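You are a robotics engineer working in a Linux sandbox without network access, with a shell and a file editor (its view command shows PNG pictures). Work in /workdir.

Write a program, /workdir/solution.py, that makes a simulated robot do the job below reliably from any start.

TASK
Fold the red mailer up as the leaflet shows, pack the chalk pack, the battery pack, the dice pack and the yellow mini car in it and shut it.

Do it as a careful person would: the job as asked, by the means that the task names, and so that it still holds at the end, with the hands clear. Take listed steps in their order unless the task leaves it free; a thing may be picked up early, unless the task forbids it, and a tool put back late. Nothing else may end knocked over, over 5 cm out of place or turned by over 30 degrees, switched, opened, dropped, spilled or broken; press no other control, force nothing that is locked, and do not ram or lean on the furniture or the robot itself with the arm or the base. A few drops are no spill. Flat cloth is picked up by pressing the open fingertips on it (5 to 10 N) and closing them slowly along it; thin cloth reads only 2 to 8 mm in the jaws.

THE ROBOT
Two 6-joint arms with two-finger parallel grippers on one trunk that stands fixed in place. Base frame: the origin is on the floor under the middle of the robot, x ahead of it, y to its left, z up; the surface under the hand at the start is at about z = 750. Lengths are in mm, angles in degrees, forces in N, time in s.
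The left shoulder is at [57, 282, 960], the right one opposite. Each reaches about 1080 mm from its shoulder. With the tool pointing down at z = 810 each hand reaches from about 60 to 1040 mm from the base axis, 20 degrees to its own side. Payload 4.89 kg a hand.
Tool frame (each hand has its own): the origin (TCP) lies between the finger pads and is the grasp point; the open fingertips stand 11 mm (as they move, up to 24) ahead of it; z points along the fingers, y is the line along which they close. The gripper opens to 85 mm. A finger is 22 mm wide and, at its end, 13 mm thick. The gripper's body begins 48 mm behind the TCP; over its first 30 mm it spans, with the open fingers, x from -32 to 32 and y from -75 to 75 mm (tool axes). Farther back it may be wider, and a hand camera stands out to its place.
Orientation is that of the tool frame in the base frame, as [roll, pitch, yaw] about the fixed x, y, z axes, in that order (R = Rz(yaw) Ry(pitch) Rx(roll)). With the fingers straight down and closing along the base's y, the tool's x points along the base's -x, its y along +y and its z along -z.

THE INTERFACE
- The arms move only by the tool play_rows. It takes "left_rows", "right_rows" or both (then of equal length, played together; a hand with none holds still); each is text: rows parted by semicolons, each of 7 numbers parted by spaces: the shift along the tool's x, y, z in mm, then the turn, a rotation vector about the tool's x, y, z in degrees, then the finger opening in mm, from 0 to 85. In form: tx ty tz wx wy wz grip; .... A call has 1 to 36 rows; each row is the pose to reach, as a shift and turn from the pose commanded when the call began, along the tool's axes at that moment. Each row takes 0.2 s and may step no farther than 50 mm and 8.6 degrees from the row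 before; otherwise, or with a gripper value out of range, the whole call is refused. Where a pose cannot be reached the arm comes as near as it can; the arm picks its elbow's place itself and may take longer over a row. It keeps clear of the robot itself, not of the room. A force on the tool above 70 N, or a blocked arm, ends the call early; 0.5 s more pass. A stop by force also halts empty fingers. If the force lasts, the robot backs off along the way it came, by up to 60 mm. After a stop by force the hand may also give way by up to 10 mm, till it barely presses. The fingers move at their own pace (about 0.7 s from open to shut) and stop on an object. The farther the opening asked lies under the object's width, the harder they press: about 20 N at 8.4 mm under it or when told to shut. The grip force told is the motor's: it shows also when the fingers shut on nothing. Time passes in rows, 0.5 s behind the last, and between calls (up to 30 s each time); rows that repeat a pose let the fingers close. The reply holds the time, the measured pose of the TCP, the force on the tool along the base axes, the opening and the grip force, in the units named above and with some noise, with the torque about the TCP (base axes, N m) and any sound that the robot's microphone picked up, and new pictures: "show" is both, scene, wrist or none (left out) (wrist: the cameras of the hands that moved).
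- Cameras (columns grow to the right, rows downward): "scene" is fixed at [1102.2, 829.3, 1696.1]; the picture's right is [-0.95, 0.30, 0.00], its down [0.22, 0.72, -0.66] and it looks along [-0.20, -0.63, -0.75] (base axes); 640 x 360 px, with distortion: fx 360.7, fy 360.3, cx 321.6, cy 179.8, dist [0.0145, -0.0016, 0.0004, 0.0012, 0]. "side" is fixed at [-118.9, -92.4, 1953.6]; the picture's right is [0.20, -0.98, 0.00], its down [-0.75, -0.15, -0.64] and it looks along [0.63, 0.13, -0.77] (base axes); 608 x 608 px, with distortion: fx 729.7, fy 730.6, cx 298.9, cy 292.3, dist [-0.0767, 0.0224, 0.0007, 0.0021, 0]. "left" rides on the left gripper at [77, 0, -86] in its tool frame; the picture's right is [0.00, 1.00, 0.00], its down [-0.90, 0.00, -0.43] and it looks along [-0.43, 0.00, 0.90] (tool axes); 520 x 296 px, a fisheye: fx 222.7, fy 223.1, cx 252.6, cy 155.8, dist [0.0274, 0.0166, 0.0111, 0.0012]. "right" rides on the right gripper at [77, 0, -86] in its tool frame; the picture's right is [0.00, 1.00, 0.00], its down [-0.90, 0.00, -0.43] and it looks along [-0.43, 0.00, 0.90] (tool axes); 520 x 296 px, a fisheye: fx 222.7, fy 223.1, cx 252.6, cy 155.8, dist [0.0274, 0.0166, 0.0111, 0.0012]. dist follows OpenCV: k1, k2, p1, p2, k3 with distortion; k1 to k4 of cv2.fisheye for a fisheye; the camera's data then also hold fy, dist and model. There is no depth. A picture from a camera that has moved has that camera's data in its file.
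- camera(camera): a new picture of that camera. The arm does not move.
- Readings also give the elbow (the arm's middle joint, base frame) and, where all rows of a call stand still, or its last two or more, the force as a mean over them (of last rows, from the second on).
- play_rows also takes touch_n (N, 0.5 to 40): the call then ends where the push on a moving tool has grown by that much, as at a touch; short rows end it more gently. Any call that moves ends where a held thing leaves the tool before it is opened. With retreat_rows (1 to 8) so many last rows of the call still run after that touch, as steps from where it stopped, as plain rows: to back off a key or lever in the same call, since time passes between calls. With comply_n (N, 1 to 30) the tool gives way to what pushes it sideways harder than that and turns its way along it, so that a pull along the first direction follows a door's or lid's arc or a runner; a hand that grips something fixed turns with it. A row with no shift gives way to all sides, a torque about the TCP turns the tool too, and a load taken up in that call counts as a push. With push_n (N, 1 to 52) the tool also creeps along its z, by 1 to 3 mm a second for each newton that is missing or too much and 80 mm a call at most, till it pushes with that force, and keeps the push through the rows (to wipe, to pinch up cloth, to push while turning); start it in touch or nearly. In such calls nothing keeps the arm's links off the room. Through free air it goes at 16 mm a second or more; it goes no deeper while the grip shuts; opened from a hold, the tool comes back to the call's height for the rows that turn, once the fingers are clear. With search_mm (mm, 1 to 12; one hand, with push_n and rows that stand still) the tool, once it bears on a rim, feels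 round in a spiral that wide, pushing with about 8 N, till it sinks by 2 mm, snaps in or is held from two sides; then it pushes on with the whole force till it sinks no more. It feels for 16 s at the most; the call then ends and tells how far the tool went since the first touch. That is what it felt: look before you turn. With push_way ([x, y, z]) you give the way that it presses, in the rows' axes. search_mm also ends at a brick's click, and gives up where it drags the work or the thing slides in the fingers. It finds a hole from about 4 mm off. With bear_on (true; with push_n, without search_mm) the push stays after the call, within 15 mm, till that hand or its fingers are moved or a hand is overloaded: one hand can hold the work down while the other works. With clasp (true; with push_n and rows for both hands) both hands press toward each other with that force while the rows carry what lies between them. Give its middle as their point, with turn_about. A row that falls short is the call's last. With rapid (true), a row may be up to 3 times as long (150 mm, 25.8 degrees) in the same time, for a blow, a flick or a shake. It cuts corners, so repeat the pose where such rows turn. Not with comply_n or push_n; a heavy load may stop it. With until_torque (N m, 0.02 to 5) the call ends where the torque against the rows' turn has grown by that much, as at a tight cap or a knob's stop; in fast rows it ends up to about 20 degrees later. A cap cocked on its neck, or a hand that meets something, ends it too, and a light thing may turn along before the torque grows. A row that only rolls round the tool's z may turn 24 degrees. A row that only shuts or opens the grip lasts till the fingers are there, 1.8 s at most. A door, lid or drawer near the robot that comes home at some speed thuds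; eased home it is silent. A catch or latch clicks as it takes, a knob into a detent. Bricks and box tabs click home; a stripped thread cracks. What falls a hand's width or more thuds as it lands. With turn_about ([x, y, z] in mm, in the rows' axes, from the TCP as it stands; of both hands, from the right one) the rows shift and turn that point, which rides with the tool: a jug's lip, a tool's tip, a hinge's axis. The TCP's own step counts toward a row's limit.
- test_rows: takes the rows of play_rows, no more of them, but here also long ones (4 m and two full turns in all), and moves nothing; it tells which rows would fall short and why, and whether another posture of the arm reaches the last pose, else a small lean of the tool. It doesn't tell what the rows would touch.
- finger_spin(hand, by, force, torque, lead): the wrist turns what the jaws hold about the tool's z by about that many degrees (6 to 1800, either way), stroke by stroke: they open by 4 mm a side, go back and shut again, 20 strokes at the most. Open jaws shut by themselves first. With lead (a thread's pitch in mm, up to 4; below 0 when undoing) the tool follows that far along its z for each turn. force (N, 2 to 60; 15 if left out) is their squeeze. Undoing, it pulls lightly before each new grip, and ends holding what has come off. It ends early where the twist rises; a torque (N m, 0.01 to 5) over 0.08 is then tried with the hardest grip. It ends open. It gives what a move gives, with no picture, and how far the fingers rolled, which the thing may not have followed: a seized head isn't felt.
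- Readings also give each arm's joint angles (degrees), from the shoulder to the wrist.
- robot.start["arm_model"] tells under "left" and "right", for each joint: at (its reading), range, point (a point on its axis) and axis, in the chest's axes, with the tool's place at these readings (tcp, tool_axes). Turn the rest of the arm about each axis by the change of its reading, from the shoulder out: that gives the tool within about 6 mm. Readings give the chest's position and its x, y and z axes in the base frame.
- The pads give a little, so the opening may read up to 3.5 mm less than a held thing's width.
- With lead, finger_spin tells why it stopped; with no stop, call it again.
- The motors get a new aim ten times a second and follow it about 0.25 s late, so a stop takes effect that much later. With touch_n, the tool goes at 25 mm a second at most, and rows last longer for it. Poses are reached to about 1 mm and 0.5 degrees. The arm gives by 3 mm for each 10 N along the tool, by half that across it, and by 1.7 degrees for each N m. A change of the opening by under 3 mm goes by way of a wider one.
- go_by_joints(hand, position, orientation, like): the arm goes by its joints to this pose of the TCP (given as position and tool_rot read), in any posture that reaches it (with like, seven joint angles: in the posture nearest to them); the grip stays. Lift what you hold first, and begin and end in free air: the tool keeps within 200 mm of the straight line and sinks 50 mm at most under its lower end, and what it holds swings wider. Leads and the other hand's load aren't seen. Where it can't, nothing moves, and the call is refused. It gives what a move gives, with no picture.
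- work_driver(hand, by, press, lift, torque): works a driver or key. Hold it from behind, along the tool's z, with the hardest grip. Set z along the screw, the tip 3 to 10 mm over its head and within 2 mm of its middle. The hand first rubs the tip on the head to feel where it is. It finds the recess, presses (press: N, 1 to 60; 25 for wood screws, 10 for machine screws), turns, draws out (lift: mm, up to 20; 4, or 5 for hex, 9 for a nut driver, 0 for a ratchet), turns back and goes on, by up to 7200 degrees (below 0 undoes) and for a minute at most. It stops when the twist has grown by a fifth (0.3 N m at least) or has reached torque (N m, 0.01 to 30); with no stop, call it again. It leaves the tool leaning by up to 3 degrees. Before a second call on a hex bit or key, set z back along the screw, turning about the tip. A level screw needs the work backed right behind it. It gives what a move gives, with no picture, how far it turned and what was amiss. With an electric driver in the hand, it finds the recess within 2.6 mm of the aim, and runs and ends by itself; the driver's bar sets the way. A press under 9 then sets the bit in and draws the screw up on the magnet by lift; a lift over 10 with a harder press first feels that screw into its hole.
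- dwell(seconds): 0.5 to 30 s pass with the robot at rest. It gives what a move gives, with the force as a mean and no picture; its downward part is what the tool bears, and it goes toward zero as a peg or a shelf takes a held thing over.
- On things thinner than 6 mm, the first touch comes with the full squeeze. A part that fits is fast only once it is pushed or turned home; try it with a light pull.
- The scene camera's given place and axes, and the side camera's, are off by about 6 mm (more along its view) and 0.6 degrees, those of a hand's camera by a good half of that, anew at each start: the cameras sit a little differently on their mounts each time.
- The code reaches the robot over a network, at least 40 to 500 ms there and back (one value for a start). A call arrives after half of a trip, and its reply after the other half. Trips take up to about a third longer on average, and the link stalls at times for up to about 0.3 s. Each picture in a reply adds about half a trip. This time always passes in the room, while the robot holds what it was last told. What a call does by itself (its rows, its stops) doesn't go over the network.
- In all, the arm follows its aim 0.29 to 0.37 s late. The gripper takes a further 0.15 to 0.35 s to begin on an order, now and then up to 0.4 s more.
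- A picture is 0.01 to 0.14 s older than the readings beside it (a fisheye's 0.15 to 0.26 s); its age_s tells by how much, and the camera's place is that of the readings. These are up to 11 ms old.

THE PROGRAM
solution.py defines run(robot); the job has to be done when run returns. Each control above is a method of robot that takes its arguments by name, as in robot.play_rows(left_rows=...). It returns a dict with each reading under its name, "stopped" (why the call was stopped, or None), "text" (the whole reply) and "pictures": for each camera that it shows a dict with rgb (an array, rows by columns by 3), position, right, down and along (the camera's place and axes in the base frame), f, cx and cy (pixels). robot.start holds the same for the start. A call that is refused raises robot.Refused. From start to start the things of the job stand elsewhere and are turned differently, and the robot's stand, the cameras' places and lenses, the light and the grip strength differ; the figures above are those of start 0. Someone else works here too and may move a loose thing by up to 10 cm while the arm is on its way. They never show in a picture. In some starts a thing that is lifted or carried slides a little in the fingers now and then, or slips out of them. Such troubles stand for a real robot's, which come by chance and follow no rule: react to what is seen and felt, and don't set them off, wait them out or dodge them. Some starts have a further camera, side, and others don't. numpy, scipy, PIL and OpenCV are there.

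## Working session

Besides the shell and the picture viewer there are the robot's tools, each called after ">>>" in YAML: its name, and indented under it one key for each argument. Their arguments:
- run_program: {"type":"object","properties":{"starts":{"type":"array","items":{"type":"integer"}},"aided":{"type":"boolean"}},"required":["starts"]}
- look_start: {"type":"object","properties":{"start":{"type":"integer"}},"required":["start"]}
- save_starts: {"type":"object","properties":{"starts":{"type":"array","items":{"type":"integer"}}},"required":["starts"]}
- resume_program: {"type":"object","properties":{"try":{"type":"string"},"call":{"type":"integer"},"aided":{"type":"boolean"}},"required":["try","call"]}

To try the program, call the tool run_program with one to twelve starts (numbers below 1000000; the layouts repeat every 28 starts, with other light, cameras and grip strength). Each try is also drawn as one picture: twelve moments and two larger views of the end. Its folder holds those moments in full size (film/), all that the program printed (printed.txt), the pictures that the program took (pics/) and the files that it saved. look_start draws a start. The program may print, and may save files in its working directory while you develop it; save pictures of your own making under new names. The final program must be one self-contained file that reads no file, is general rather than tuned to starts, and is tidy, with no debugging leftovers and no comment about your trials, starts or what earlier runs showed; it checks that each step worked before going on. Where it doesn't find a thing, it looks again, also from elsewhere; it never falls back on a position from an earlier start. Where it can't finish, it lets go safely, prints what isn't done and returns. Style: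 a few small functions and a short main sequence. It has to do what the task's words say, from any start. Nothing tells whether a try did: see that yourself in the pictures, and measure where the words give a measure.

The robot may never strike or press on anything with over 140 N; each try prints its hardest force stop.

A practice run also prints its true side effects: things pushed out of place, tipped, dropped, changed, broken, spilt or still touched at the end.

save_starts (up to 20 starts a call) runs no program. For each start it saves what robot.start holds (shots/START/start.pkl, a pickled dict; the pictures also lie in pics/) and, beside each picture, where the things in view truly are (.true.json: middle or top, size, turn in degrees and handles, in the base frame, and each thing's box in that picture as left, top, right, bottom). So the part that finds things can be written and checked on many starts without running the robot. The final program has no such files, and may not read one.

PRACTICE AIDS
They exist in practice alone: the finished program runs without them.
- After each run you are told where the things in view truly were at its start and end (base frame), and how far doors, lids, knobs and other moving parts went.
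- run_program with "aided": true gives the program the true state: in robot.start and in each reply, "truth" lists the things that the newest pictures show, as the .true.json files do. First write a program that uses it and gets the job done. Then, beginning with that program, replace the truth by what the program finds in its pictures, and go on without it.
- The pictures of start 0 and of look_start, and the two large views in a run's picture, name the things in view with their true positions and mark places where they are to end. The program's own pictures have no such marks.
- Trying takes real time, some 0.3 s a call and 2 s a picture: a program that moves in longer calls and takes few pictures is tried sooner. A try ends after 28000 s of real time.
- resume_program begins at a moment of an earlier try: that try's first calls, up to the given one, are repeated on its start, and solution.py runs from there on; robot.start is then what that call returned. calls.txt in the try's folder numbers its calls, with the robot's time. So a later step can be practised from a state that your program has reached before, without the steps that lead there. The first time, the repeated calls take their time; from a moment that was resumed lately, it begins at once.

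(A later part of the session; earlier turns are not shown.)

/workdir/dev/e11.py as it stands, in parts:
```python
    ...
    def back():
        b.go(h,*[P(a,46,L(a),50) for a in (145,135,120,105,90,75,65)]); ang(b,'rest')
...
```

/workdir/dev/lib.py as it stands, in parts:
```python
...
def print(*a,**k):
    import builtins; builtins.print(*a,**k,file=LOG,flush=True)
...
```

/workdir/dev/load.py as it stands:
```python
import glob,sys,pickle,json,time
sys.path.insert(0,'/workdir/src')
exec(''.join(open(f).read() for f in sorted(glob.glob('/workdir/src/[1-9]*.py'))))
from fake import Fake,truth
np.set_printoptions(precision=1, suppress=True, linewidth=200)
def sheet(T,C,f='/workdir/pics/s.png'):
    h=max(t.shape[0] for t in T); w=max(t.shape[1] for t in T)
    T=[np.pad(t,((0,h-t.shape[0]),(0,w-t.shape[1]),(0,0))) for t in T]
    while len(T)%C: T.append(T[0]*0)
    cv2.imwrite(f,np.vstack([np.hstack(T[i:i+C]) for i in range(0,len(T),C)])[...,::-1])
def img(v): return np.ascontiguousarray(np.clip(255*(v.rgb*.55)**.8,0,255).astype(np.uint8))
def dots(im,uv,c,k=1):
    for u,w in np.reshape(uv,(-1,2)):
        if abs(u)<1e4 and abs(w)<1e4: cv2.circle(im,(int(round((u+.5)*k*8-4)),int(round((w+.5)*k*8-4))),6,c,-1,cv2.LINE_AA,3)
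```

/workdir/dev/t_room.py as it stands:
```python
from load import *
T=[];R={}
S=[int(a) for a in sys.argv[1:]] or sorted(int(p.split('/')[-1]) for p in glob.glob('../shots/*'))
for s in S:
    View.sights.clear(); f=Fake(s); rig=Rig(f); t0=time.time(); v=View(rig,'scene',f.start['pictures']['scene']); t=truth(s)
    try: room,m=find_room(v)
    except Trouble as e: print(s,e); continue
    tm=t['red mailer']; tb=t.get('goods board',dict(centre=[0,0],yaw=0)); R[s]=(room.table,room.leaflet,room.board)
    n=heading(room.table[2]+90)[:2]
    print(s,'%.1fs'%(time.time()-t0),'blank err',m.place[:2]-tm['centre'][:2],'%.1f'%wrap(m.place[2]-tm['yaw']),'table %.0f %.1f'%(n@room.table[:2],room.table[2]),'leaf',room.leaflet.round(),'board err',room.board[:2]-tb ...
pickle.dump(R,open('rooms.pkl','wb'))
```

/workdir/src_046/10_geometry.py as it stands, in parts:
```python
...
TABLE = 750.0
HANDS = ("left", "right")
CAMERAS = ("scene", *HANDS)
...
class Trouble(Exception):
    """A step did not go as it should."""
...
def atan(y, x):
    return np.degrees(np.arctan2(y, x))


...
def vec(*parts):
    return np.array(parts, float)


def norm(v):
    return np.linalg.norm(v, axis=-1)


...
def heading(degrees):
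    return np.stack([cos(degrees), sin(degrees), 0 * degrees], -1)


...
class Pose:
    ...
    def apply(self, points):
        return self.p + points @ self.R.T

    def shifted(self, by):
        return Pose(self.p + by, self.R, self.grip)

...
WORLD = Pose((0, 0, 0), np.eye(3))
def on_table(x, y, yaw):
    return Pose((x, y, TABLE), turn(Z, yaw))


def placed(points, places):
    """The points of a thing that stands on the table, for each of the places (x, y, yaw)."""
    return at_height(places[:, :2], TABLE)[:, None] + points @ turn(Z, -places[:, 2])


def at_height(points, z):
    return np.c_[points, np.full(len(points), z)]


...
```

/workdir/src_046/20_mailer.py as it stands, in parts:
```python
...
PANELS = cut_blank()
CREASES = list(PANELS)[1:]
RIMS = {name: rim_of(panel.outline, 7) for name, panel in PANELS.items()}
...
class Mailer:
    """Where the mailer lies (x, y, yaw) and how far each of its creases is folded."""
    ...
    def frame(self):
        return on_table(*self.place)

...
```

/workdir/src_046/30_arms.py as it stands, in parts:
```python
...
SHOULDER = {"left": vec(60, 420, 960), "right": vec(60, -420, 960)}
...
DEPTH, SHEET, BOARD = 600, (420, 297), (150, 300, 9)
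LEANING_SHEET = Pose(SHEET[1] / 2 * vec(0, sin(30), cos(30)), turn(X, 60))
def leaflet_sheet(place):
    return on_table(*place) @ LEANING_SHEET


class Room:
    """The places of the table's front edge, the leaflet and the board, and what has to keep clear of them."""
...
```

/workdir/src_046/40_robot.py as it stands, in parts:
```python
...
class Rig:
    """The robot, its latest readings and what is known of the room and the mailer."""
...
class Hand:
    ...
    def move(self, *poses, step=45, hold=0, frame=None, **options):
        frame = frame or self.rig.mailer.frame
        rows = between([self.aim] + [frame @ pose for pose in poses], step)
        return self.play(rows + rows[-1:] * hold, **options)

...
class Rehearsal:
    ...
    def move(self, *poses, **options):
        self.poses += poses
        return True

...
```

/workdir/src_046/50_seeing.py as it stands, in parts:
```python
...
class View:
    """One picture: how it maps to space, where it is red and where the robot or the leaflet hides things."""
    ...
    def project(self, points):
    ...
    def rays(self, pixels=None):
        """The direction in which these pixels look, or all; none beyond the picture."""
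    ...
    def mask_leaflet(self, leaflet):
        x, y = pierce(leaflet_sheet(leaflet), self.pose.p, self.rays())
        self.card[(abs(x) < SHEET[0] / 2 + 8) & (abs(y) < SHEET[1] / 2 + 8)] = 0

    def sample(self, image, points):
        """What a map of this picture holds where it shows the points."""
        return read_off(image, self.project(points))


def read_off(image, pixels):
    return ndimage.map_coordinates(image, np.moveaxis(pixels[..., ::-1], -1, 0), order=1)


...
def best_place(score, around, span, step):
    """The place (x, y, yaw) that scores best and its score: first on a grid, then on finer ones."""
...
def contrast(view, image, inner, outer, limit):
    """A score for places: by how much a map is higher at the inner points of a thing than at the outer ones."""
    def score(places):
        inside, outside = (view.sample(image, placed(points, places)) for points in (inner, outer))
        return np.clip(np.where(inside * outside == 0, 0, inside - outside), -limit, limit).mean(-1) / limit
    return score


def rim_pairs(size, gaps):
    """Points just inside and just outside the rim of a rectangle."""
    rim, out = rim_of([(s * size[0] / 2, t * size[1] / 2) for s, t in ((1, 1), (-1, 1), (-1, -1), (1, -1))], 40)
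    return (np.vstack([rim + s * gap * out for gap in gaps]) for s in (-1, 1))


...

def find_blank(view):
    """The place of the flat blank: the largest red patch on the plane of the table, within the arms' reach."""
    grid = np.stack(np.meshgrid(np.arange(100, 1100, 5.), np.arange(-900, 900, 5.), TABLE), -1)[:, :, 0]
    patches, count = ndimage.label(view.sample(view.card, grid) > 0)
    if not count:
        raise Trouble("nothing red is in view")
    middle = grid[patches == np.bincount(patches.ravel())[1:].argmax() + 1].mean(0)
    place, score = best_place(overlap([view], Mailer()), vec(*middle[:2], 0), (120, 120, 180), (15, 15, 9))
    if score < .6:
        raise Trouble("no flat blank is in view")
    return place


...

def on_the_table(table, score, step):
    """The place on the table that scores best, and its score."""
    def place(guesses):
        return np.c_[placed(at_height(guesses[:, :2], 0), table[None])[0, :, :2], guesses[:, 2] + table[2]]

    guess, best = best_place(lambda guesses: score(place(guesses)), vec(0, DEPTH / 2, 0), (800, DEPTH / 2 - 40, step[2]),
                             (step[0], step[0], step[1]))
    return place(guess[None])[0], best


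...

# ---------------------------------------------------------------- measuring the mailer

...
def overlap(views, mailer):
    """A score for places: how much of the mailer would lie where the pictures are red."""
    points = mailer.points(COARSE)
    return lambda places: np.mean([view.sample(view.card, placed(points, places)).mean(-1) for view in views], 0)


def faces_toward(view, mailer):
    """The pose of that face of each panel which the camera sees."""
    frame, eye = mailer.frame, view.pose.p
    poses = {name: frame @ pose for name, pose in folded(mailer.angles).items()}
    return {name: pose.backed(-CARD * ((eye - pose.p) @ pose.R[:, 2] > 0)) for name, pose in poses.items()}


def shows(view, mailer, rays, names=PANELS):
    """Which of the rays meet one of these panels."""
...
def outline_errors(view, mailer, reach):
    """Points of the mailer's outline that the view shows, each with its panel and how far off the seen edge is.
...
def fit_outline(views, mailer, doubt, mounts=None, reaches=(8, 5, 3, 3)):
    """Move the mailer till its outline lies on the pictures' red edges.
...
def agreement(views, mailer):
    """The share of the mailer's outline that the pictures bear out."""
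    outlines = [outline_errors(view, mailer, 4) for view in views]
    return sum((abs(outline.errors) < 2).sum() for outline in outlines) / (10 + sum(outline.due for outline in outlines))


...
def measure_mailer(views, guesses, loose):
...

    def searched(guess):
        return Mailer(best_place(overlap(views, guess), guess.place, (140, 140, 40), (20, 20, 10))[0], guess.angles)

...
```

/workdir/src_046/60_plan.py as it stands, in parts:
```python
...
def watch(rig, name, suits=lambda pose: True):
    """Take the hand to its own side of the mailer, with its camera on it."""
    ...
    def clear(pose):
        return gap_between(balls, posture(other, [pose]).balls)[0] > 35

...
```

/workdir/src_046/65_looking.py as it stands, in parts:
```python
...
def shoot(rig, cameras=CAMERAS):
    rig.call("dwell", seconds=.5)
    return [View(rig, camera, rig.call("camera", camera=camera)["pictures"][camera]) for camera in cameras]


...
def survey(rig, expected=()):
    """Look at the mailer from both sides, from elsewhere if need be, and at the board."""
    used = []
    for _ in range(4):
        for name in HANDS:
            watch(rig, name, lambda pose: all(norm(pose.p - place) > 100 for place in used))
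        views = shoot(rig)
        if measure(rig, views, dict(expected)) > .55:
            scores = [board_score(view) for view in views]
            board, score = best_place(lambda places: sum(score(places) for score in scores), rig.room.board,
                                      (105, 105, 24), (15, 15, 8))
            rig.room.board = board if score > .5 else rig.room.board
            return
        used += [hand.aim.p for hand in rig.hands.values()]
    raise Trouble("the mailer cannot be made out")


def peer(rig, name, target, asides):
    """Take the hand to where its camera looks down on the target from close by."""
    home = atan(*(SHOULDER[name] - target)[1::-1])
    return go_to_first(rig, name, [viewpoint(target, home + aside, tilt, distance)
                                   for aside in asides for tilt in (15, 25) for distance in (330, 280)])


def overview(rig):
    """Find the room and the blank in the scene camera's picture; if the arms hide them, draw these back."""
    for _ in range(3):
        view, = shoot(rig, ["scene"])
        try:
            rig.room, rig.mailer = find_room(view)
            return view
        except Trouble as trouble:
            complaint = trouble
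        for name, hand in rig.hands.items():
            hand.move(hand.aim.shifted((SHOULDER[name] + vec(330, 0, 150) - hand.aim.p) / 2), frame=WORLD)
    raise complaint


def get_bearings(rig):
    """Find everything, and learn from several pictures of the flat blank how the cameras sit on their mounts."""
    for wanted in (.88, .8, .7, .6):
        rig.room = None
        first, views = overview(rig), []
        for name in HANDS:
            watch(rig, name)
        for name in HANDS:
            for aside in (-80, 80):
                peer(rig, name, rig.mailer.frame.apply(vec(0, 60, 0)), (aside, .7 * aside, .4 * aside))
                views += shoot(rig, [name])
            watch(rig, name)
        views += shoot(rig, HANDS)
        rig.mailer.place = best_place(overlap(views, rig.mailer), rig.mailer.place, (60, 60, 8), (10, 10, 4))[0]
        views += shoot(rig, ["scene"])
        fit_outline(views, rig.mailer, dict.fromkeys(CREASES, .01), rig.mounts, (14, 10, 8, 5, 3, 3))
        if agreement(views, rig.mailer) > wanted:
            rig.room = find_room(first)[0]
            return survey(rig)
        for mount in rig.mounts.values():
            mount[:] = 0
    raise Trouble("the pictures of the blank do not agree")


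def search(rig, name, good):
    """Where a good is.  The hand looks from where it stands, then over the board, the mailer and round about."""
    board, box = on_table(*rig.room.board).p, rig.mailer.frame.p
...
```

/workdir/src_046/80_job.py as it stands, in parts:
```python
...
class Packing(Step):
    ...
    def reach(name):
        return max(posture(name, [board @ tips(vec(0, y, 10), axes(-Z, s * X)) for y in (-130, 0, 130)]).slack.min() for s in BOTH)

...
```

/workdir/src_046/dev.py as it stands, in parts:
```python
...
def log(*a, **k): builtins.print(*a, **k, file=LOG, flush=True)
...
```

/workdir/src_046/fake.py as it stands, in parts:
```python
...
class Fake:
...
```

View /workdir/runs/046_start1/film.png

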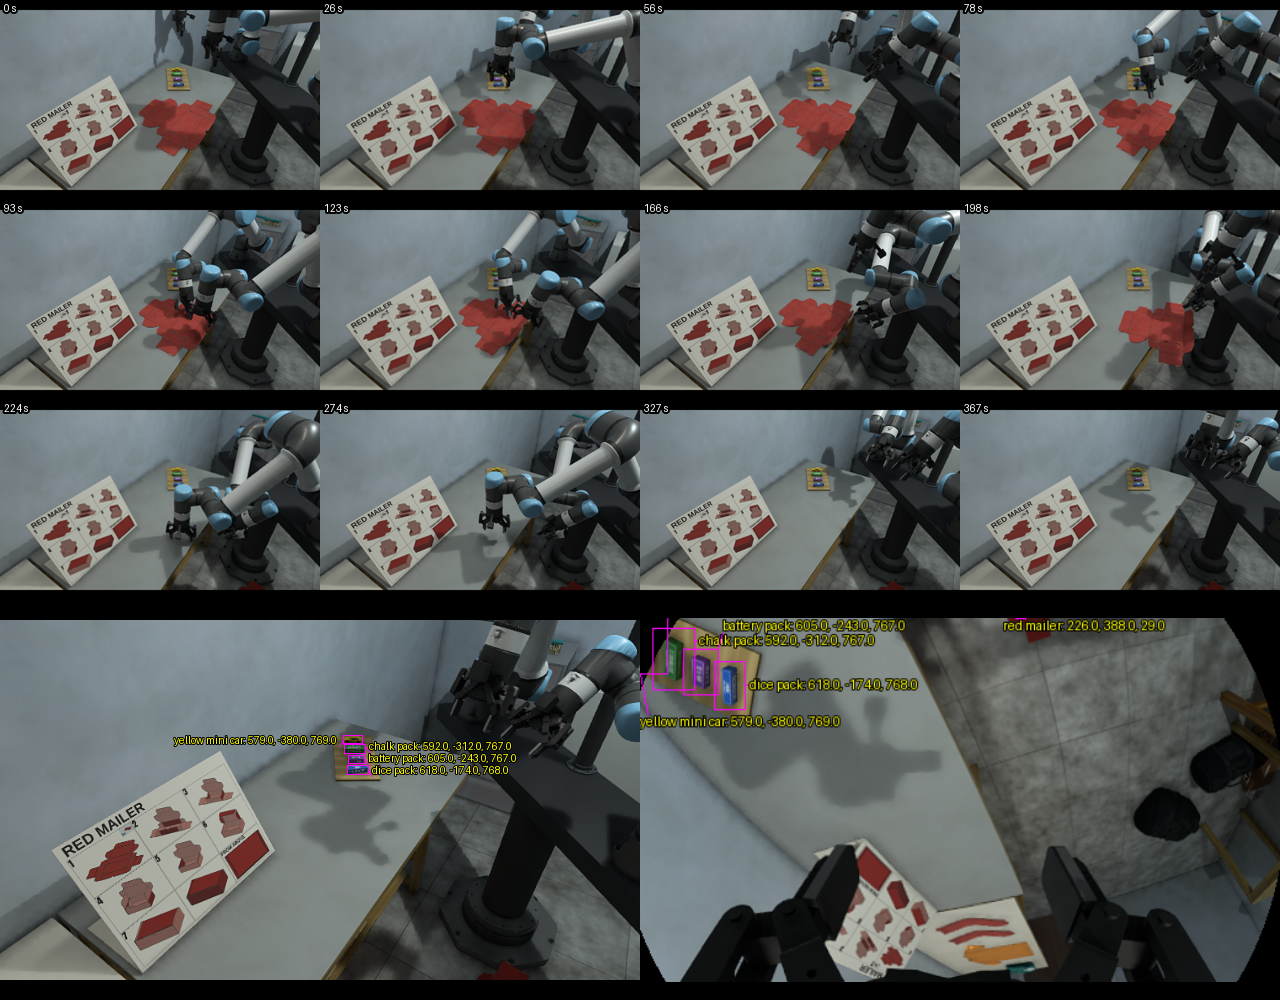

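```bash
cd /workdir/dev; cat > rec2.py <<'E'
from load import *
import os
class Rec:
    def __init__(s,run):
        s.dir=f'/workdir/runs/{run}'; s.looks=pickle.load(open(s.dir+'/looks.pkl','rb')); s.start=int(run.split('start')[1])
        View.sights.clear(); s.rig=Rig(Fake(s.start if os.path.exists(f'/workdir/shots/{s.start}') else s.start%28))
        s.files={}
        for f in glob.glob(s.dir+'/pics/*.json'):
            if 'true' in f: continue
            j=json.load(open(f)); c=f[:-5].split('_')[-1]; s.files.setdefault(c,[]).append((int(os.path.basename(f).split('_')[0]),f[:-5]+'.png',j))
        for c in s.files: s.files[c].sort(key=lambda t:t[0])
        s.map={}; pos={c:1 for c in s.files}
        for i,l in enumerate(s.looks):
            for c,p in zip(l['cameras'],l['pics']):
                k=pos[c]
                while k<len(s.files[c]) and not(np.allclose(s.files[c][k][2]['position'],p['position'],atol=.06) and abs(s.files[c][k][2].get('age_s',0)-p.get('age_s',0))<.006): k+=1
                if k<len(s.files[c]): s.map[i,c]=s.files[c][k][1]; pos[c]=k+1
    def views(s,i,cams=None,mounts=None):
        l=s.looks[i]; rig=s.rig
        for n,(p,R,g) in l['aims'].items(): rig.readings.update({n+'_position':p,n+'_tool_rot':Rotation.from_matrix(R).as_euler('xyz',True),n+'_opening':g})
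        for k,m in (mounts or l['mounts']).items(): rig.mounts[k][:]=m
        rig.room=l['room'] and Room(*l['room']); rig.mailer=Mailer(l['place'],l['angles'])
        return [View(rig,c,dict(p,rgb=cv2.imread(s.map[i,c])[...,::-1])) for c,p in zip(l['cameras'],l['pics']) if not cams or c in cams]
    def true(s,i):
        T=s.looks[i]['truth']; t=T['red mailer']
        return Mailer([*t['centre'][:2],t['yaw']],{n:T['red mailer '+n]['now'] for n in CREASES if 'red mailer '+n in T})
def overlay(v,m,k=1.4,reach=4):
    im=img(v); im[v.card==0]=im[v.card==0]*.6+np.array([0,0,90]); im=cv2.resize(im,None,fx=k,fy=k,interpolation=cv2.INTER_CUBIC)
    F=faces_toward(v,m)
    for n in PANELS: dots(im,v.project(F[n].apply(RIMS[n][0][::2])),(255,255,255),k)
    p,_,e,_,_=outline_errors(v,m,reach); dots(im,v.project(p[abs(e)<1.5]),(0,255,0),k); dots(im,v.project(p[abs(e)>=1.5]),(255,255,0),k); return im
def draw_room(v,room,k=1.4):
    im=cv2.resize(img(v),None,fx=k,fy=k,interpolation=cv2.INTER_CUBIC); line=np.arange(-900,900,20)[:,None]*X; F=on_table(*room.table)
    dots(im,v.project(F.apply(line)),(255,255,0),k); dots(im,v.project(F.apply(line+DEPTH*Y)),(0,255,255),k)
    a,b=rim_pairs(SHEET,(0,)); dots(im,v.project(leaflet_sheet(room.leaflet).apply(a)),(0,255,0),k)
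    a,b=rim_pairs(BOARD,(0,)); dots(im,v.project(on_table(*room.board).apply(a+9*Z)),(255,0,255),k); return im
E
python3 - <<'E'
from rec2 import *
for run in ('046_start1','046_start17','046_start19','046_start22'):
    r=Rec(run)
    for i in (1,7): t=r.looks[i]['room'][0]; print(run,i,t,'%.0f'%(heading(t[2]+90)[:2]@t[:2]),r.looks[i]['room'][1:],r.looks[i]['mounts']['scene'])
r=Rec('046_start1'); M=r.looks[7]['mounts']
v=r.views(0,mounts=M)[0]; T=[draw_room(v,Room(*r.looks[7]['room']))]
for v in r.views(7): T.append(draw_room(v,r.rig.room))
sheet(T,2)
E
```

```text
046_start1 1 [ 594.8  240.7 -134.5] 255 (array([1093.3,  277.9, -136.1]), array([ 602.2, -293.8, -190.5])) [0. 0. 0. 0. 0. 0.]
046_start1 7 [ 453.3  378.  -132. ] 84 (array([1091.3,  291.8, -137.4]), array([ 599.9, -270.4, -190.6])) [ 1.  -0.9 16.5 -0.2  0.3  0.1]
046_start17 1 [ 553.   275.8 -134.9] 197 (array([1083.7,  371.6, -140.4]), array([ 569.5, -215.4, -154.9])) [0. 0. 0. 0. 0. 0.]
046_start17 7 [ 553.4  265.6 -134.7] 207 (array([1089.3,  373.4, -140.9]), array([ 572.3, -225.5, -154.7])) [-1.  -1.5 -1.4  0.1 -0.1 -0.1]
046_start19 1 [ 561.3  183.5 -134.9] 268 (array([1107.1,  286.8, -149.7]), array([ 500.4, -234.2, -125.6])) [0. 0. 0. 0. 0. 0.]
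046_start19 7 [ 554.   198.4 -135.5] 247 (array([1104.5,  296.5, -150.3]), array([ 487.3, -220.6, -126.1])) [ 2.7  2.6 -7.6 -0.1  0.6  0.2]
046_start22 1 [ 554.1  191.6 -134.8] 258 (array([1082.7,  275.3, -138.7]), array([ 617. , -310.7, -157.5])) [0. 0. 0. 0. 0. 0.]
046_start22 7 [ 569.1  216.7 -135.7] 242 (array([1091.4,  288.5, -139.6]), array([ 626. , -288.5, -155.7])) [-1.9  3.  -5.3 -0.5  0.2  0.6]
```

View /workdir/pics/s.png

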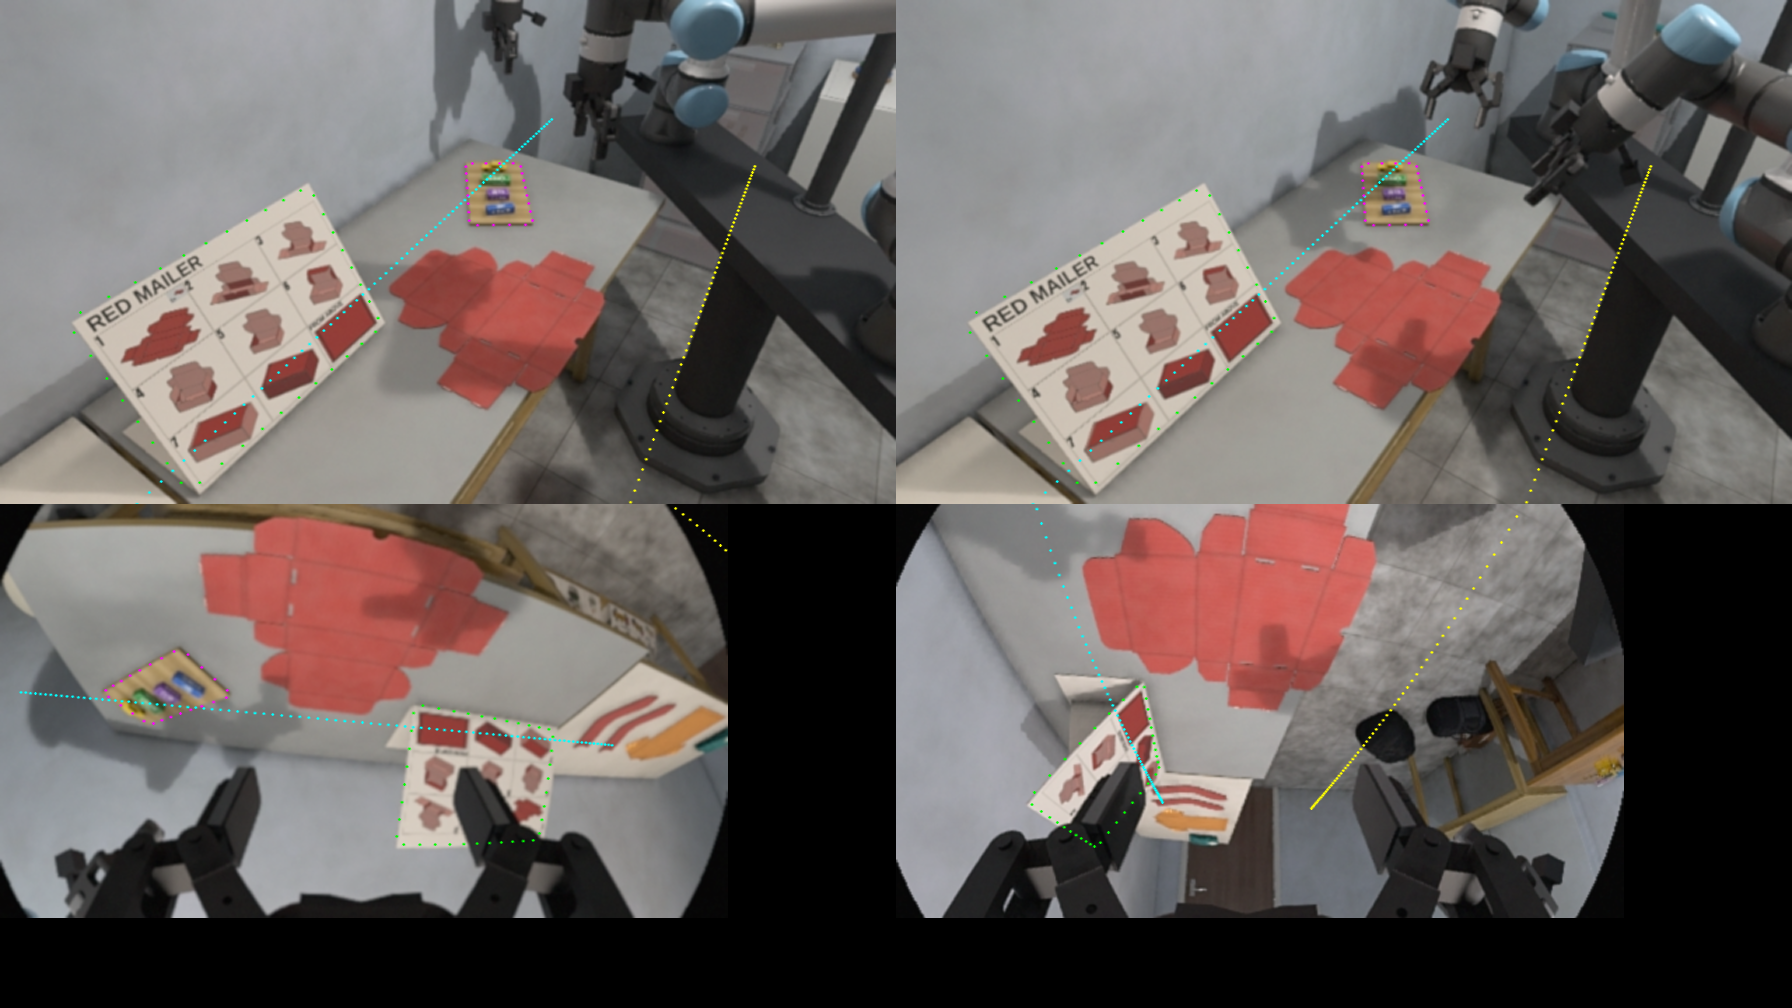

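```bash
cd /workdir/src; python3 - <<'E'
p='50_seeing.py'; s=open(p).read()
a=s.index('def find_blank'); b=s.index('def on_the_table')
s=s[:a]+'''CELL = 5.0
PLAN = np.stack(np.meshgrid(np.arange(0, 1400, CELL), np.arange(-1000, 1200, CELL), TABLE), -1)[:, :, 0]


def find_blank(view):
    """The place of the flat blank: the largest red patch on the plane of the table, within the arms' reach."""
    patches, count = ndimage.label((view.sample(view.card, PLAN) > 0) & (norm(PLAN[..., :2] - (100, 0)) < 1000))
    if not count:
        raise Trouble("nothing red is in view")
    middle = PLAN[patches == np.bincount(patches.ravel())[1:].argmax() + 1].mean(0)
    place, score = best_place(overlap([view], Mailer()), vec(*middle[:2], 0), (120, 120, 180), (15, 15, 9))
    if score < .6:
        raise Trouble("no flat blank is in view")
    return place


def edge_map(views):
    """For each cell of the table's plane, the edge that the views show there, as the square of its normal."""
    edges, count = 0, 1
    for view in views:
        pixels = view.project(PLAN)
        plain = ndimage.binary_erosion(read_off(view.card, pixels) < -.99)
        for channel in np.log(view.rgb).transpose(2, 0, 1):
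            down, across = np.gradient(read_off(channel, pixels))
            slope = across + 1j * down
            edges = edges + plain * slope ** 2 / (abs(slope) ** 2 + .04 ** 2)
        count = count + plain
    return edges / count


def find_table(views, blank):
    """The place of the table's front edge: a long straight edge before the blank, with another a table's depth behind."""
    edges, line = edge_map(views), np.arange(-600, 600, 12)[:, None] * X

    def place(guesses):
        return np.c_[blank[:2] - guesses[:, :1] * heading(guesses[:, 2] + 90)[:, :2], guesses[:, 2]]

    def score(guesses):
        points = placed(np.vstack([line, line + DEPTH * Y]), place(guesses))
        found = read_off(edges, (points - PLAN[0, 0])[..., :2] / CELL).mean(-1)
        return -(found * np.exp(-2j * np.radians(guesses[:, 2]))).real

    facing = atan(blank[1], blank[0]) - 90
    return place(best_place(score, vec(DEPTH / 2, 0, facing), (DEPTH / 2 - 30, 0, 90), (6, 1, 1))[0][None])[0]


'''+s[b:]
open(p,'w').write(s)
E
cd ../dev; cat > t_tab.py <<'E'
from rec2 import *
T=[]
for run in sys.argv[1:]:
    r=Rec(run); k=next(i for i,l in enumerate(r.looks) if l['mounts']['scene'].any()); M=r.looks[k]['mounts']
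    V=[v for i in range(k) for v in r.views(i,mounts=M)]; t0=time.time()
    t=find_table(V,r.looks[k]['place']); print(run,t,'%.0f'%(heading(t[2]+90)[:2]@t[:2]),'%.1fs'%(time.time()-t0))
    im=np.clip(abs(edge_map(V))*110,0,255).astype(np.uint8); im=np.dstack([im]*3); line=np.arange(-900,900,60)[:,None]*X
    for d in (0,DEPTH): dots(im,(on_table(*t).apply(line+d*Y)-PLAN[0,0])[:,:2]/CELL,(255,0,0))
    T.append(cv2.resize(im,None,fx=1.6,fy=1.6))
sheet(T,4)
E
python3 t_tab.py 046_start1 046_start17 046_start19 046_start22
```

```text
046_start1 [ 603.  245. -135.] 253 1.8s
046_start17 [ 556.2  267.6 -135. ] 204 1.8s
046_start19 [ 556.   198.1 -135. ] 253 2.0s
046_start22 [ 571.   212.  -134.9] 255 1.9s
```

View /workdir/pics/s.png

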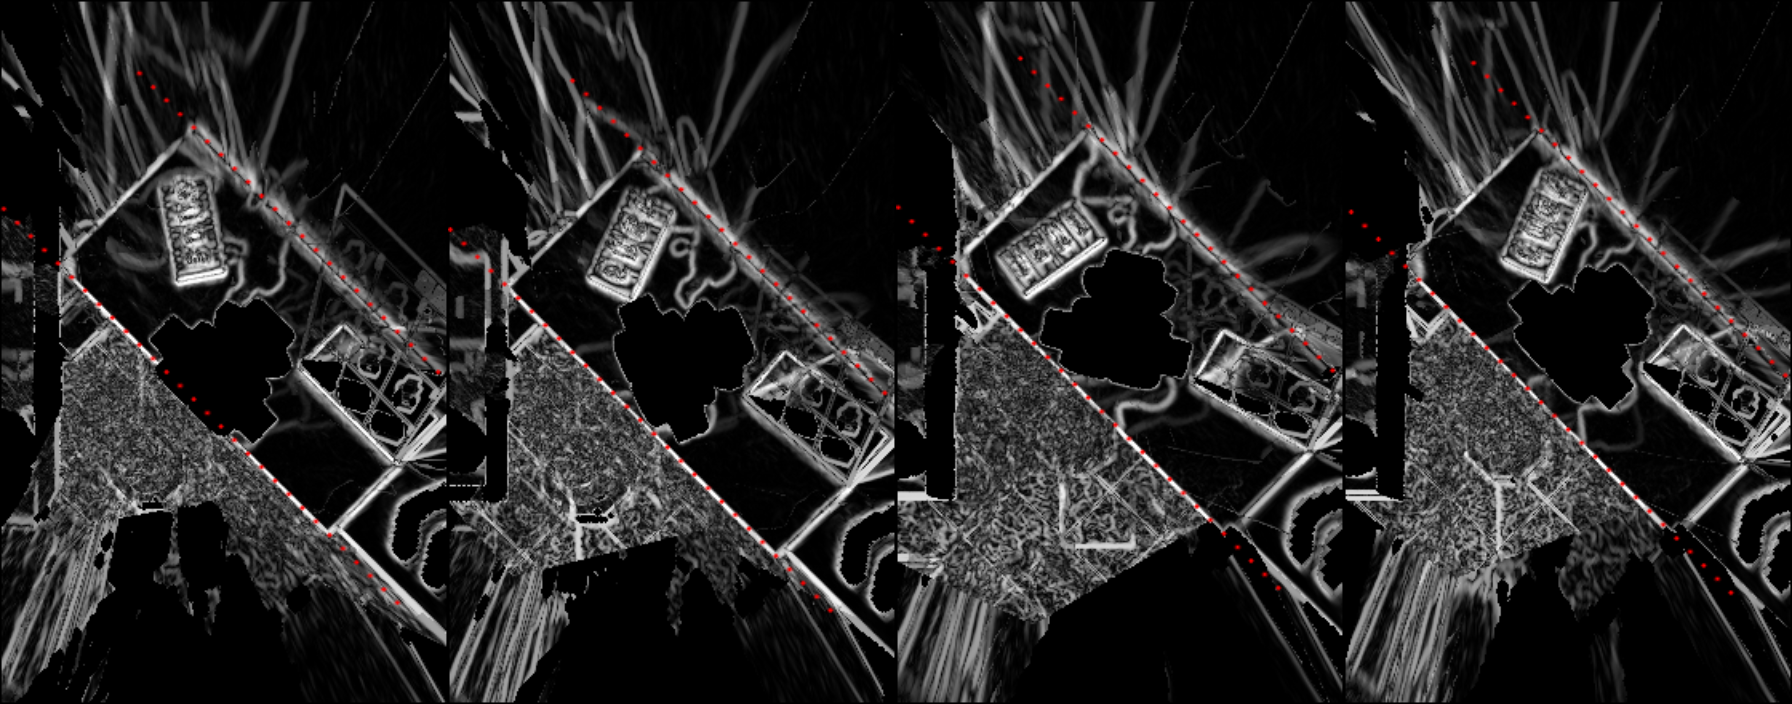

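```bash
cd /workdir/src; python3 - <<'E'
p='50_seeing.py'; s=open(p).read()
a=s.index('def on_the_table'); b=s.index('# ---------------------------------------------------------------- measuring the mailer')
s=s[:a]+'''def in_all(scores):
    return lambda places: sum(score(places) for score in scores)


def on_the_table(table, what, scores, swing, step):
    """The place on the table that scores best."""
    def place(guesses):
        return np.c_[placed(at_height(guesses[:, :2], 0), table[None])[0, :, :2], guesses[:, 2] + table[2]]

    guess, best = best_place(lambda guesses: in_all(scores)(place(guesses)), vec(0, DEPTH / 2, 0),
                             (800, DEPTH / 2 - 40, swing), (24, 24, step))
    if best < .3:
        raise Trouble(f"the {what} is not in view")
    return place(guess[None])[0]


def leaflet_score(view, blank):
    """A score for places of the leaflet, whose paper is warmer in colour than wall and table."""
    warm = np.clip(np.log(view.rgb[..., 0] / view.rgb[..., 2]), -.1, .2) + 1
    warm[shows(view, Mailer(blank), view.rays()) | view.hidden | (view.rgb.max(2) < .15)] = 0
    return contrast(view, warm, *(LEANING_SHEET.apply(points) for points in rim_pairs(SHEET, (6, 22))), .1)


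def board_score(view):
    r, g, b = view.rgb.transpose(2, 0, 1)
    wood = np.where(view.hidden | (view.card > 0), 0, 1 + (g > 1.2 * b) * (r > g) * 1.0)
    return contrast(view, wood, *(points + BOARD[2] * Z for points in rim_pairs(BOARD, (6, 20))), 1)


def find_room(views, blank):
    table = find_table(views, blank)
    leaflet = on_the_table(table, "leaflet", [leaflet_score(view, blank) for view in views], 35, 7)
    for view in views:
        view.mask_leaflet(leaflet)
    return Room(table, leaflet, on_the_table(table, "board", [board_score(view) for view in views], 90, 12))


'''+s[b:]
open(p,'w').write(s)
p='65_looking.py'; s=open(p).read()
s=s.replace('''            scores = [board_score(view) for view in views]
            board, score = best_place(lambda places: sum(score(places) for score in scores), rig.room.board,
                                      (105, 105, 24), (15, 15, 8))
''','''            board, score = best_place(in_all([*map(board_score, views)]), rig.room.board, (105, 105, 24), (15, 15, 8))
''')
a=s.index('def overview'); b=s.index('def search')
s=s[:a]+'''def overview(rig):
    """Find the blank and the room roughly; if the arms hide them, draw these back."""
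    for _ in range(3):
        rig.room, views = None, shoot(rig)
        try:
            rig.room = find_room(views, find_blank(views[0]))
            rig.mailer = Mailer(find_blank(views[0]))
            return
        except Trouble as trouble:
            complaint = trouble
        for name, hand in rig.hands.items():
            hand.move(hand.aim.shifted((SHOULDER[name] + vec(330, 0, 150) - hand.aim.p) / 2), frame=WORLD)
    raise complaint


def get_bearings(rig):
    """Find everything, and learn from several pictures of the flat blank how the cameras sit on their mounts."""
    for wanted in (.88, .8, .7, .6):
        overview(rig)
        views = []
        for name in HANDS:
            watch(rig, name)
        for name in HANDS:
            for aside in (-80, 80):
                peer(rig, name, rig.mailer.frame.apply(vec(0, 60, 0)), (aside, .7 * aside, .4 * aside))
                views += shoot(rig, [name])
            watch(rig, name)
        views += shoot(rig, HANDS)
        rig.mailer.place = best_place(overlap(views, rig.mailer), rig.mailer.place, (60, 60, 8), (10, 10, 4))[0]
        views += shoot(rig, ["scene"])
        fit_outline(views, rig.mailer, dict.fromkeys(CREASES, .01), rig.mounts, (14, 10, 8, 5, 3, 3))
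        if agreement(views, rig.mailer) > wanted:
            rig.room = find_room(views, rig.mailer.place)
            return
        for mount in rig.mounts.values():
            mount[:] = 0
    raise Trouble("the pictures of the blank do not agree")


'''+s[b:]
s=s.replace("rig.room, views = None, shoot(rig)","rig.room = None\n        views = shoot(rig)")
open(p,'w').write(s)
E
cd ../dev; python3 - <<'E'
s=open('t_room.py').read()
s=s.replace("v=View(rig,'scene',f.start['pictures']['scene'])","V=[View(rig,c,f.start['pictures'][c]) for c in CAMERAS]").replace("try: room,m=find_room(v)","try: room=find_room(V,find_blank(V[0])); m=Mailer(find_blank(V[0]))")
open('t_room.py','w').write(s)
E
(OMP_NUM_THREADS=1 python3 t_room.py > /tmp/room.txt 2>&1 &) ; cd ..; cut -c1-200 runs/046_start17/log.txt
```

```text
 survey #7 c31 [ 674. 150. -114.] sh0.98 1s ERR [ 0.6 -0.7 -0.2] TRUE 
RAISE THE FRONT WALL way 1 right c31 t63
 attempt #8 c36 [ 674. 150. -114.] sh0.97 1s ERR [ 0.6 -0.7 -0.2] TRUE 
 nip #9 c43 [ 673. 150. -114.] sh0.90 1s ERR [ 0.5 -0.7 -0.3] TRUE 
 survey #10 c64 [ 677. 149. -113.] sh0.97 2s fw=45 ERR [ 0.4 -0.7 -0.1] TRUE fw=45
MOVE c64 t116
 move_mailer #11 c70 [ 677. 149. -113.] sh0.94 1s ERR [ 0.5 -0.7 -0.1] TRUE 
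  to [ 637.4  229.3 -133.1]
 survey #12 c82 [ 637. 229. -133.] sh0.97 1s ERR [ 1.1 -0.3 -0.1] TRUE 
FOLD THE BACK WALL way 1 right c82 t156
 attempt #13 c87 [ 637. 228. -133.] sh0.97 1s ERR [ 1. -0.6 -0.1] TRUE 
 nip #14 c94 [ 637. 228. -133.] sh0.86 1s ERR [ 0.9 -1.3 -0.1] TRUE 
 fold_back #15 c110 [ 637. 228. -133.] sh0.84 3s bw=17 l=11 ERR [ 0.9 -2.4 -0.1] TRUE bw=18 l=10
 survey #16 c123 [ 637. 228. -133.] sh0.95 3s bw=93 l=-17 rbe=-41 lbe=-43 ERR [ 0.9 -1.9 -0.3] TRUE bw=93 l=-17 rbe=-40 lbe=-40
FOLD THE FRONT WALL way 6 left c123 t236
 attempt #17 c129 [ 637. 228. -133.] sh0.95 1s ERR [ 0.8 -1.6 -0.3] TRUE 
 fold_front #18 c136 [ 637. 229. -133.] sh0.89 0s ERR [ 0.9 -1. -0.2] TRUE bw=84
  TROUBLE the left arm was stopped: stopped in row 13 (right hand): the force on the tool passed its limit at 70 N (the readings are from after the stop); the commanded pose is now the measured one c1
 survey #19 c147 [ 652. 220. -140.] sh0.95 3s fw=69 lfe=16 ERR [ 1.1 -1.7 0.4] TRUE fw=70 bw=84
FOLD THE FRONT WALL way 8 left c147 t280
 attempt #20 c152 [ 652. 220. -140.] sh0.94 0s ERR [ 1. -1.7 0.4] TRUE bw=84
 fold_front #21 c159 [ 652. 220. -139.] sh0.92 1s ERR [ 1.3 -2. 0.5] TRUE bw=81
 survey #22 c171 [ 654. 218. -141.] sh0.96 3s fw=93 rfe=-39 lfe=-36 ERR [ 1.5 -2. -0.1] TRUE fw=94 bw=81 rfe=-39 lfe=-39
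FOLD THE RIGHT EARS way 1 right c171 t331
 attempt #23 c176 [ 655. 218. -141.] sh0.63 1s ERR [ 1.6 -1.8 0. ] TRUE bw=81
 fold_ears #24 c183 [ 654. 218. -141.] sh0.80 1s ERR [ 0.2 -1.9 -0. ] TRUE bw=81
 fold_ears #25 c192 [ 655. 218. -141.] sh0.80 1s ERR [-0.6 -1.4 -0.6] TRUE bw=81 rfe=91
 survey #26 c204 [ 656. 218. -141.] sh0.95 3s rfe=89 rbe=86 fw=86 bw=85 ERR [ 0.4 -1.4 -0.5] TRUE fw=86 bw=86 rfe=91 rbe=87
MOVE c204 t396
 move_mailer #27 c209 [ 657. 218. -140.] sh0.94 1s ERR [ 1.1 -1.2 -0.4] TRUE 
  to [ 636.4  217.6 -130.5]
 survey #28 c220 [ 637. 218. -131.] sh0.92 1s ERR [ 0.5 -1.1 0.4] TRUE 
FOLD THE LEFT EARS way 0 left c220 t430
 attempt #29 c225 [ 638. 218. -131.] sh0.87 1s ERR [ 1. -1. 0.4] TRUE 
 fold_ears #30 c232 [ 638. 219. -131.] sh0.88 1s ERR [ 0.2 -0.4 0.3] TRUE 
 fold_ears #31 c241 [ 639. 219. -131.] sh0.88 1s ERR [ 0.8 -0.9 0.3] TRUE lfe=91
 survey #32 c253 [ 639. 219. -131.] sh0.96 3s lfe=89 lbe=87 fw=86 bw=85 ERR [ 0.9 -0.2 0.3] TRUE fw=87 bw=86 lfe=91 lbe=87
ROLL THE LEFT SIDE WALL way 0 left c253 t486
 attempt #33 c258 [ 639. 219. -131.] sh0.91 1s ERR [ 0.9 -0.4 0.4] TRUE 
 nip #34 c266 [ 639. 219. -131.] sh0.86 1s ERR [ 1.1 -0.6 0.4] TRUE 
 roll_side #35 c281 [ 639. 220. -131.] sh0.70 3s low=45 liw=13 ERR [0.4 0.1 0.4] TRUE low=46 liw=8
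 roll_side #36 c286 [ 640. 220. -131.] sh0.68 1s ERR [ 0.6 -0.6 0.3] TRUE 
   heard: click, click
 survey #37 c304 [ 640. 220. -131.] sh0.96 3s low=88 lwt=95 liw=88 ERR [ 0.9 -0.3 0.3] TRUE low=90 lwt=94 liw=85
ROLL THE RIGHT SIDE WALL way 1 right c304 t569
 attempt #38 c309 [ 640. 220. -131.] sh0.93 1s ERR [ 1. -0.4 0.3] TRUE 
 nip #39 c317 [ 640. 220. -131.] sh0.88 1s ERR [ 0.7 -1.4 0.3] TRUE 
 roll_side #40 c334 [ 641. 220. -131.] sh0.80 2s row=46 riw=9 ERR [-1.1 -1.6 0.3] TRUE row=46 riw=8
 roll_side #41 c339 [ 642. 221. -131.] sh0.77 1s ERR [-0.3 -1.4 0.3] TRUE 
   heard: click, click
 survey #42 c357 [ 643. 220. -131.] sh0.96 3s row=88 rwt=94 riw=88 ERR [ 0.7 -1.7 0.2] TRUE row=90 rwt=93 riw=87
FOLD THE RIGHT LID WING way 1 right c357 t656
 attempt #43 c362 [ 643. 220. -131.] sh0.92 1s ERR [ 0.8 -1.7 0.1] TRUE 
 fold_wing #44 c369 [ 643. 220. -131.] sh0.75 1s ERR [ 0.1 -1.2 0.1] TRUE 
 survey #45 c383 [ 647. 218. -131.] sh0.91 3s rlw=95 l=-18 ERR [ 1.5 -1.8 -0.2] TRUE l=-18 rlw=96
MOVE c383 t705
 move_mailer #46 c389 [ 647. 218. -131.] sh0.93 1s ERR [ 1.3 -1.8 -0.2] TRUE 
  to [627.5 118.2 -71.2]
 survey #47 c400 [628. 118. -71.] sh0.93 1s ERR [ 0.4 0. -0.3] TRUE 
FOLD THE LEFT LID WING way 0 left c400 t749
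 attempt #48 c405 [629. 118. -71.] sh0.92 1s ERR [ 0.8 -0.3 -0.3] TRUE 
 fold_wing #49 c412 [629. 118. -72.] sh0.80 1s ERR [-0.5 -1.5 -0.7] TRUE 
 survey #50 c426 [632. 119. -71.] sh0.93 3s llw=99 l=-19 ERR [ 1. -1.2 0.1] TRUE l=-19 llw=100
CREASE THE TUCK FLAP way 4 left c426 t797
 attempt #51 c431 [632. 118. -71.] sh0.87 1s ERR [ 0.9 -1.6 0. ] TRUE 
 fold_tuck #52 c438 [635. 115. -69.] sh0.82 2s l=-19 tf=-6 ERR [ 0.5 -1.5 -0.5] TRUE l=-18
 survey #53 c454 [635. 114. -69.] sh0.92 3s tf=57 l=-21 ERR [ 1. -0.7 -0.2] TRUE l=-20 tf=59
  search #55 chalk pack [ 557. -199.] in box [ 266. -184.] w34 ERR [ 2.  -1.5] 0
PACK THE CHALK PACK way 0 right c459 t852
  search #56 chalk pack [ 557. -199.] in box [ 266. -184.] w34 ERR [ 2.1 -1.5] 0
  search #57 chalk pack [ 556. -199.] in box [ 265. -185.] w35 ERR [ 1.4 -1.2] 1
 put_in #58 c473 [635. 114. -69.] sh0.81 1s ERR [ 1.1 -1.2 -0.1] TRUE 
 survey #59 c486 [635. 114. -69.] sh0.92 1s ERR [ 1.4 -1. -0. ] TRUE 
  search #60 chalk pack [622. 172.] in box [-59.   8.] w35 ERR [2.7 3.9] 1
  search #62 battery pack [ 587. -263.] in box [ 335. -180.] w33 ERR [ 1.5 -2. ] -1
PACK THE BATTERY PACK way 0 right c493 t900
  search #63 battery pack [ 587. -263.] in box [ 335. -180.] w33 ERR [ 1.5 -2. ] -1
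  search #64 battery pack [ 586. -262.] in box [ 334. -180.] w32 ERR [ 1.4 -1.5] -0
 put_in #65 c508 [635. 114. -69.] sh0.78 1s ERR [ 1.4 -1.1 -0.1] TRUE 
 survey #66 c521 [635. 114. -69.] sh0.92 1s ERR [ 1.5 -1. -0. ] TRUE 
  search #67 battery pack [631. 141.] in box [-26.   6.] w30 ERR [1.2 2.7] 0
  search #69 dice pack [ 616. -325.] in box [ 403. -175.] w23 ERR [0.4 0.2] -1
PACK THE DICE PACK way 0 right c528 t949
  search #70 dice pack [ 616. -325.] in box [ 403. -175.] w23 ERR [ 0.4 -0.4] -2
  search #71 dice pack [ 617. -326.] in box [ 404. -175.] w20 ERR [ 1.  -0.6] -1
 put_in #72 c542 [635. 114. -69.] sh0.75 0s ERR [ 1.4 -1.1 -0.1] TRUE 
 survey #73 c555 [636. 114. -69.] sh0.92 1s ERR [ 1.6 -1. -0.1] TRUE 
  search #74 dice pack [622. 111.] in box [ -2. -14.] w17 ERR [-12.7  -2. ] -5
  search #76 yellow mini car [ 525. -140.] in box [ 197. -194.] w28 ERR [-0.1 -4.7] 2
PACK THE YELLOW MINI CAR way 0 right c562 t996
  search #77 yellow mini car [ 525. -139.] in box [ 197. -194.] w28 ERR [-0.1 -4.4] 1
  search #78 yellow mini car [ 523. -137.] in box [ 194. -194.] w27 ERR [-1.6 -1.6] -0
  TROUBLE the fingers missed the yellow mini car c571
 survey #79 c577 [636. 114. -69.] sh0.93 0s ERR [ 1.6 -0.9 0. ] TRUE 
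  search #81 yellow mini car [ 544. -208.] in box [ 268. -201.] w26 ERR [ 0.2 -2.4] 3
PACK THE YELLOW MINI CAR way 0 right c582 t1023
  search #82 yellow mini car [ 544. -208.] in box [ 268. -201.] w26 ERR [ 0.2 -2.4] 3
  search #83 yellow mini car [ 544. -207.] in box [ 267. -201.] w27 ERR [-0.3 -1.2] 1
 put_in #84 c596 [636. 114. -69.] sh0.76 0s ERR [ 1.8 -1. -0.2] TRUE 
 survey #85 c607 [636. 113. -69.] sh0.93 1s ERR [ 1. 0.2 -0. ] TRUE 
  search #86 yellow mini car [655.  79.] in box [39.  6.] w26 ERR [ 0.5 -0.3] 2
SHUT THE LID way 0 left c609 t1060
 attempt #87 c614 [636. 113. -69.] sh0.89 1s ERR [ 1. -0.2 0.1] TRUE 
 shut_lid #88 c621 [636. 113. -69.] sh0.93 3s l=-19 ERR [ 0.3 -0.5 0.1] TRUE l=-19
  snap 628 [636. 113. -69.] fw=87 l=53 tf=59 rlw=96 llw=100
  snap 633 [636. 113. -69.] fw=87 l=54 tf=108 rlw=96 llw=100
  snap 638 [637. 113. -69.] fw=87 l=66 tf=102 rlw=96 llw=100
  snap 643 [637. 113. -69.] fw=87 l=65 tf=101 rlw=96 llw=100
  snap 649 [637. 113. -69.] fw=86 l=91 tf=88 rlw=96 llw=100
 survey #89 c660 [637. 112. -69.] sh0.93 3s l=90 tf=91 ERR [ 0.3 -0.5 0.1] TRUE l=91 tf=88
END cpu 139 mem 175
```

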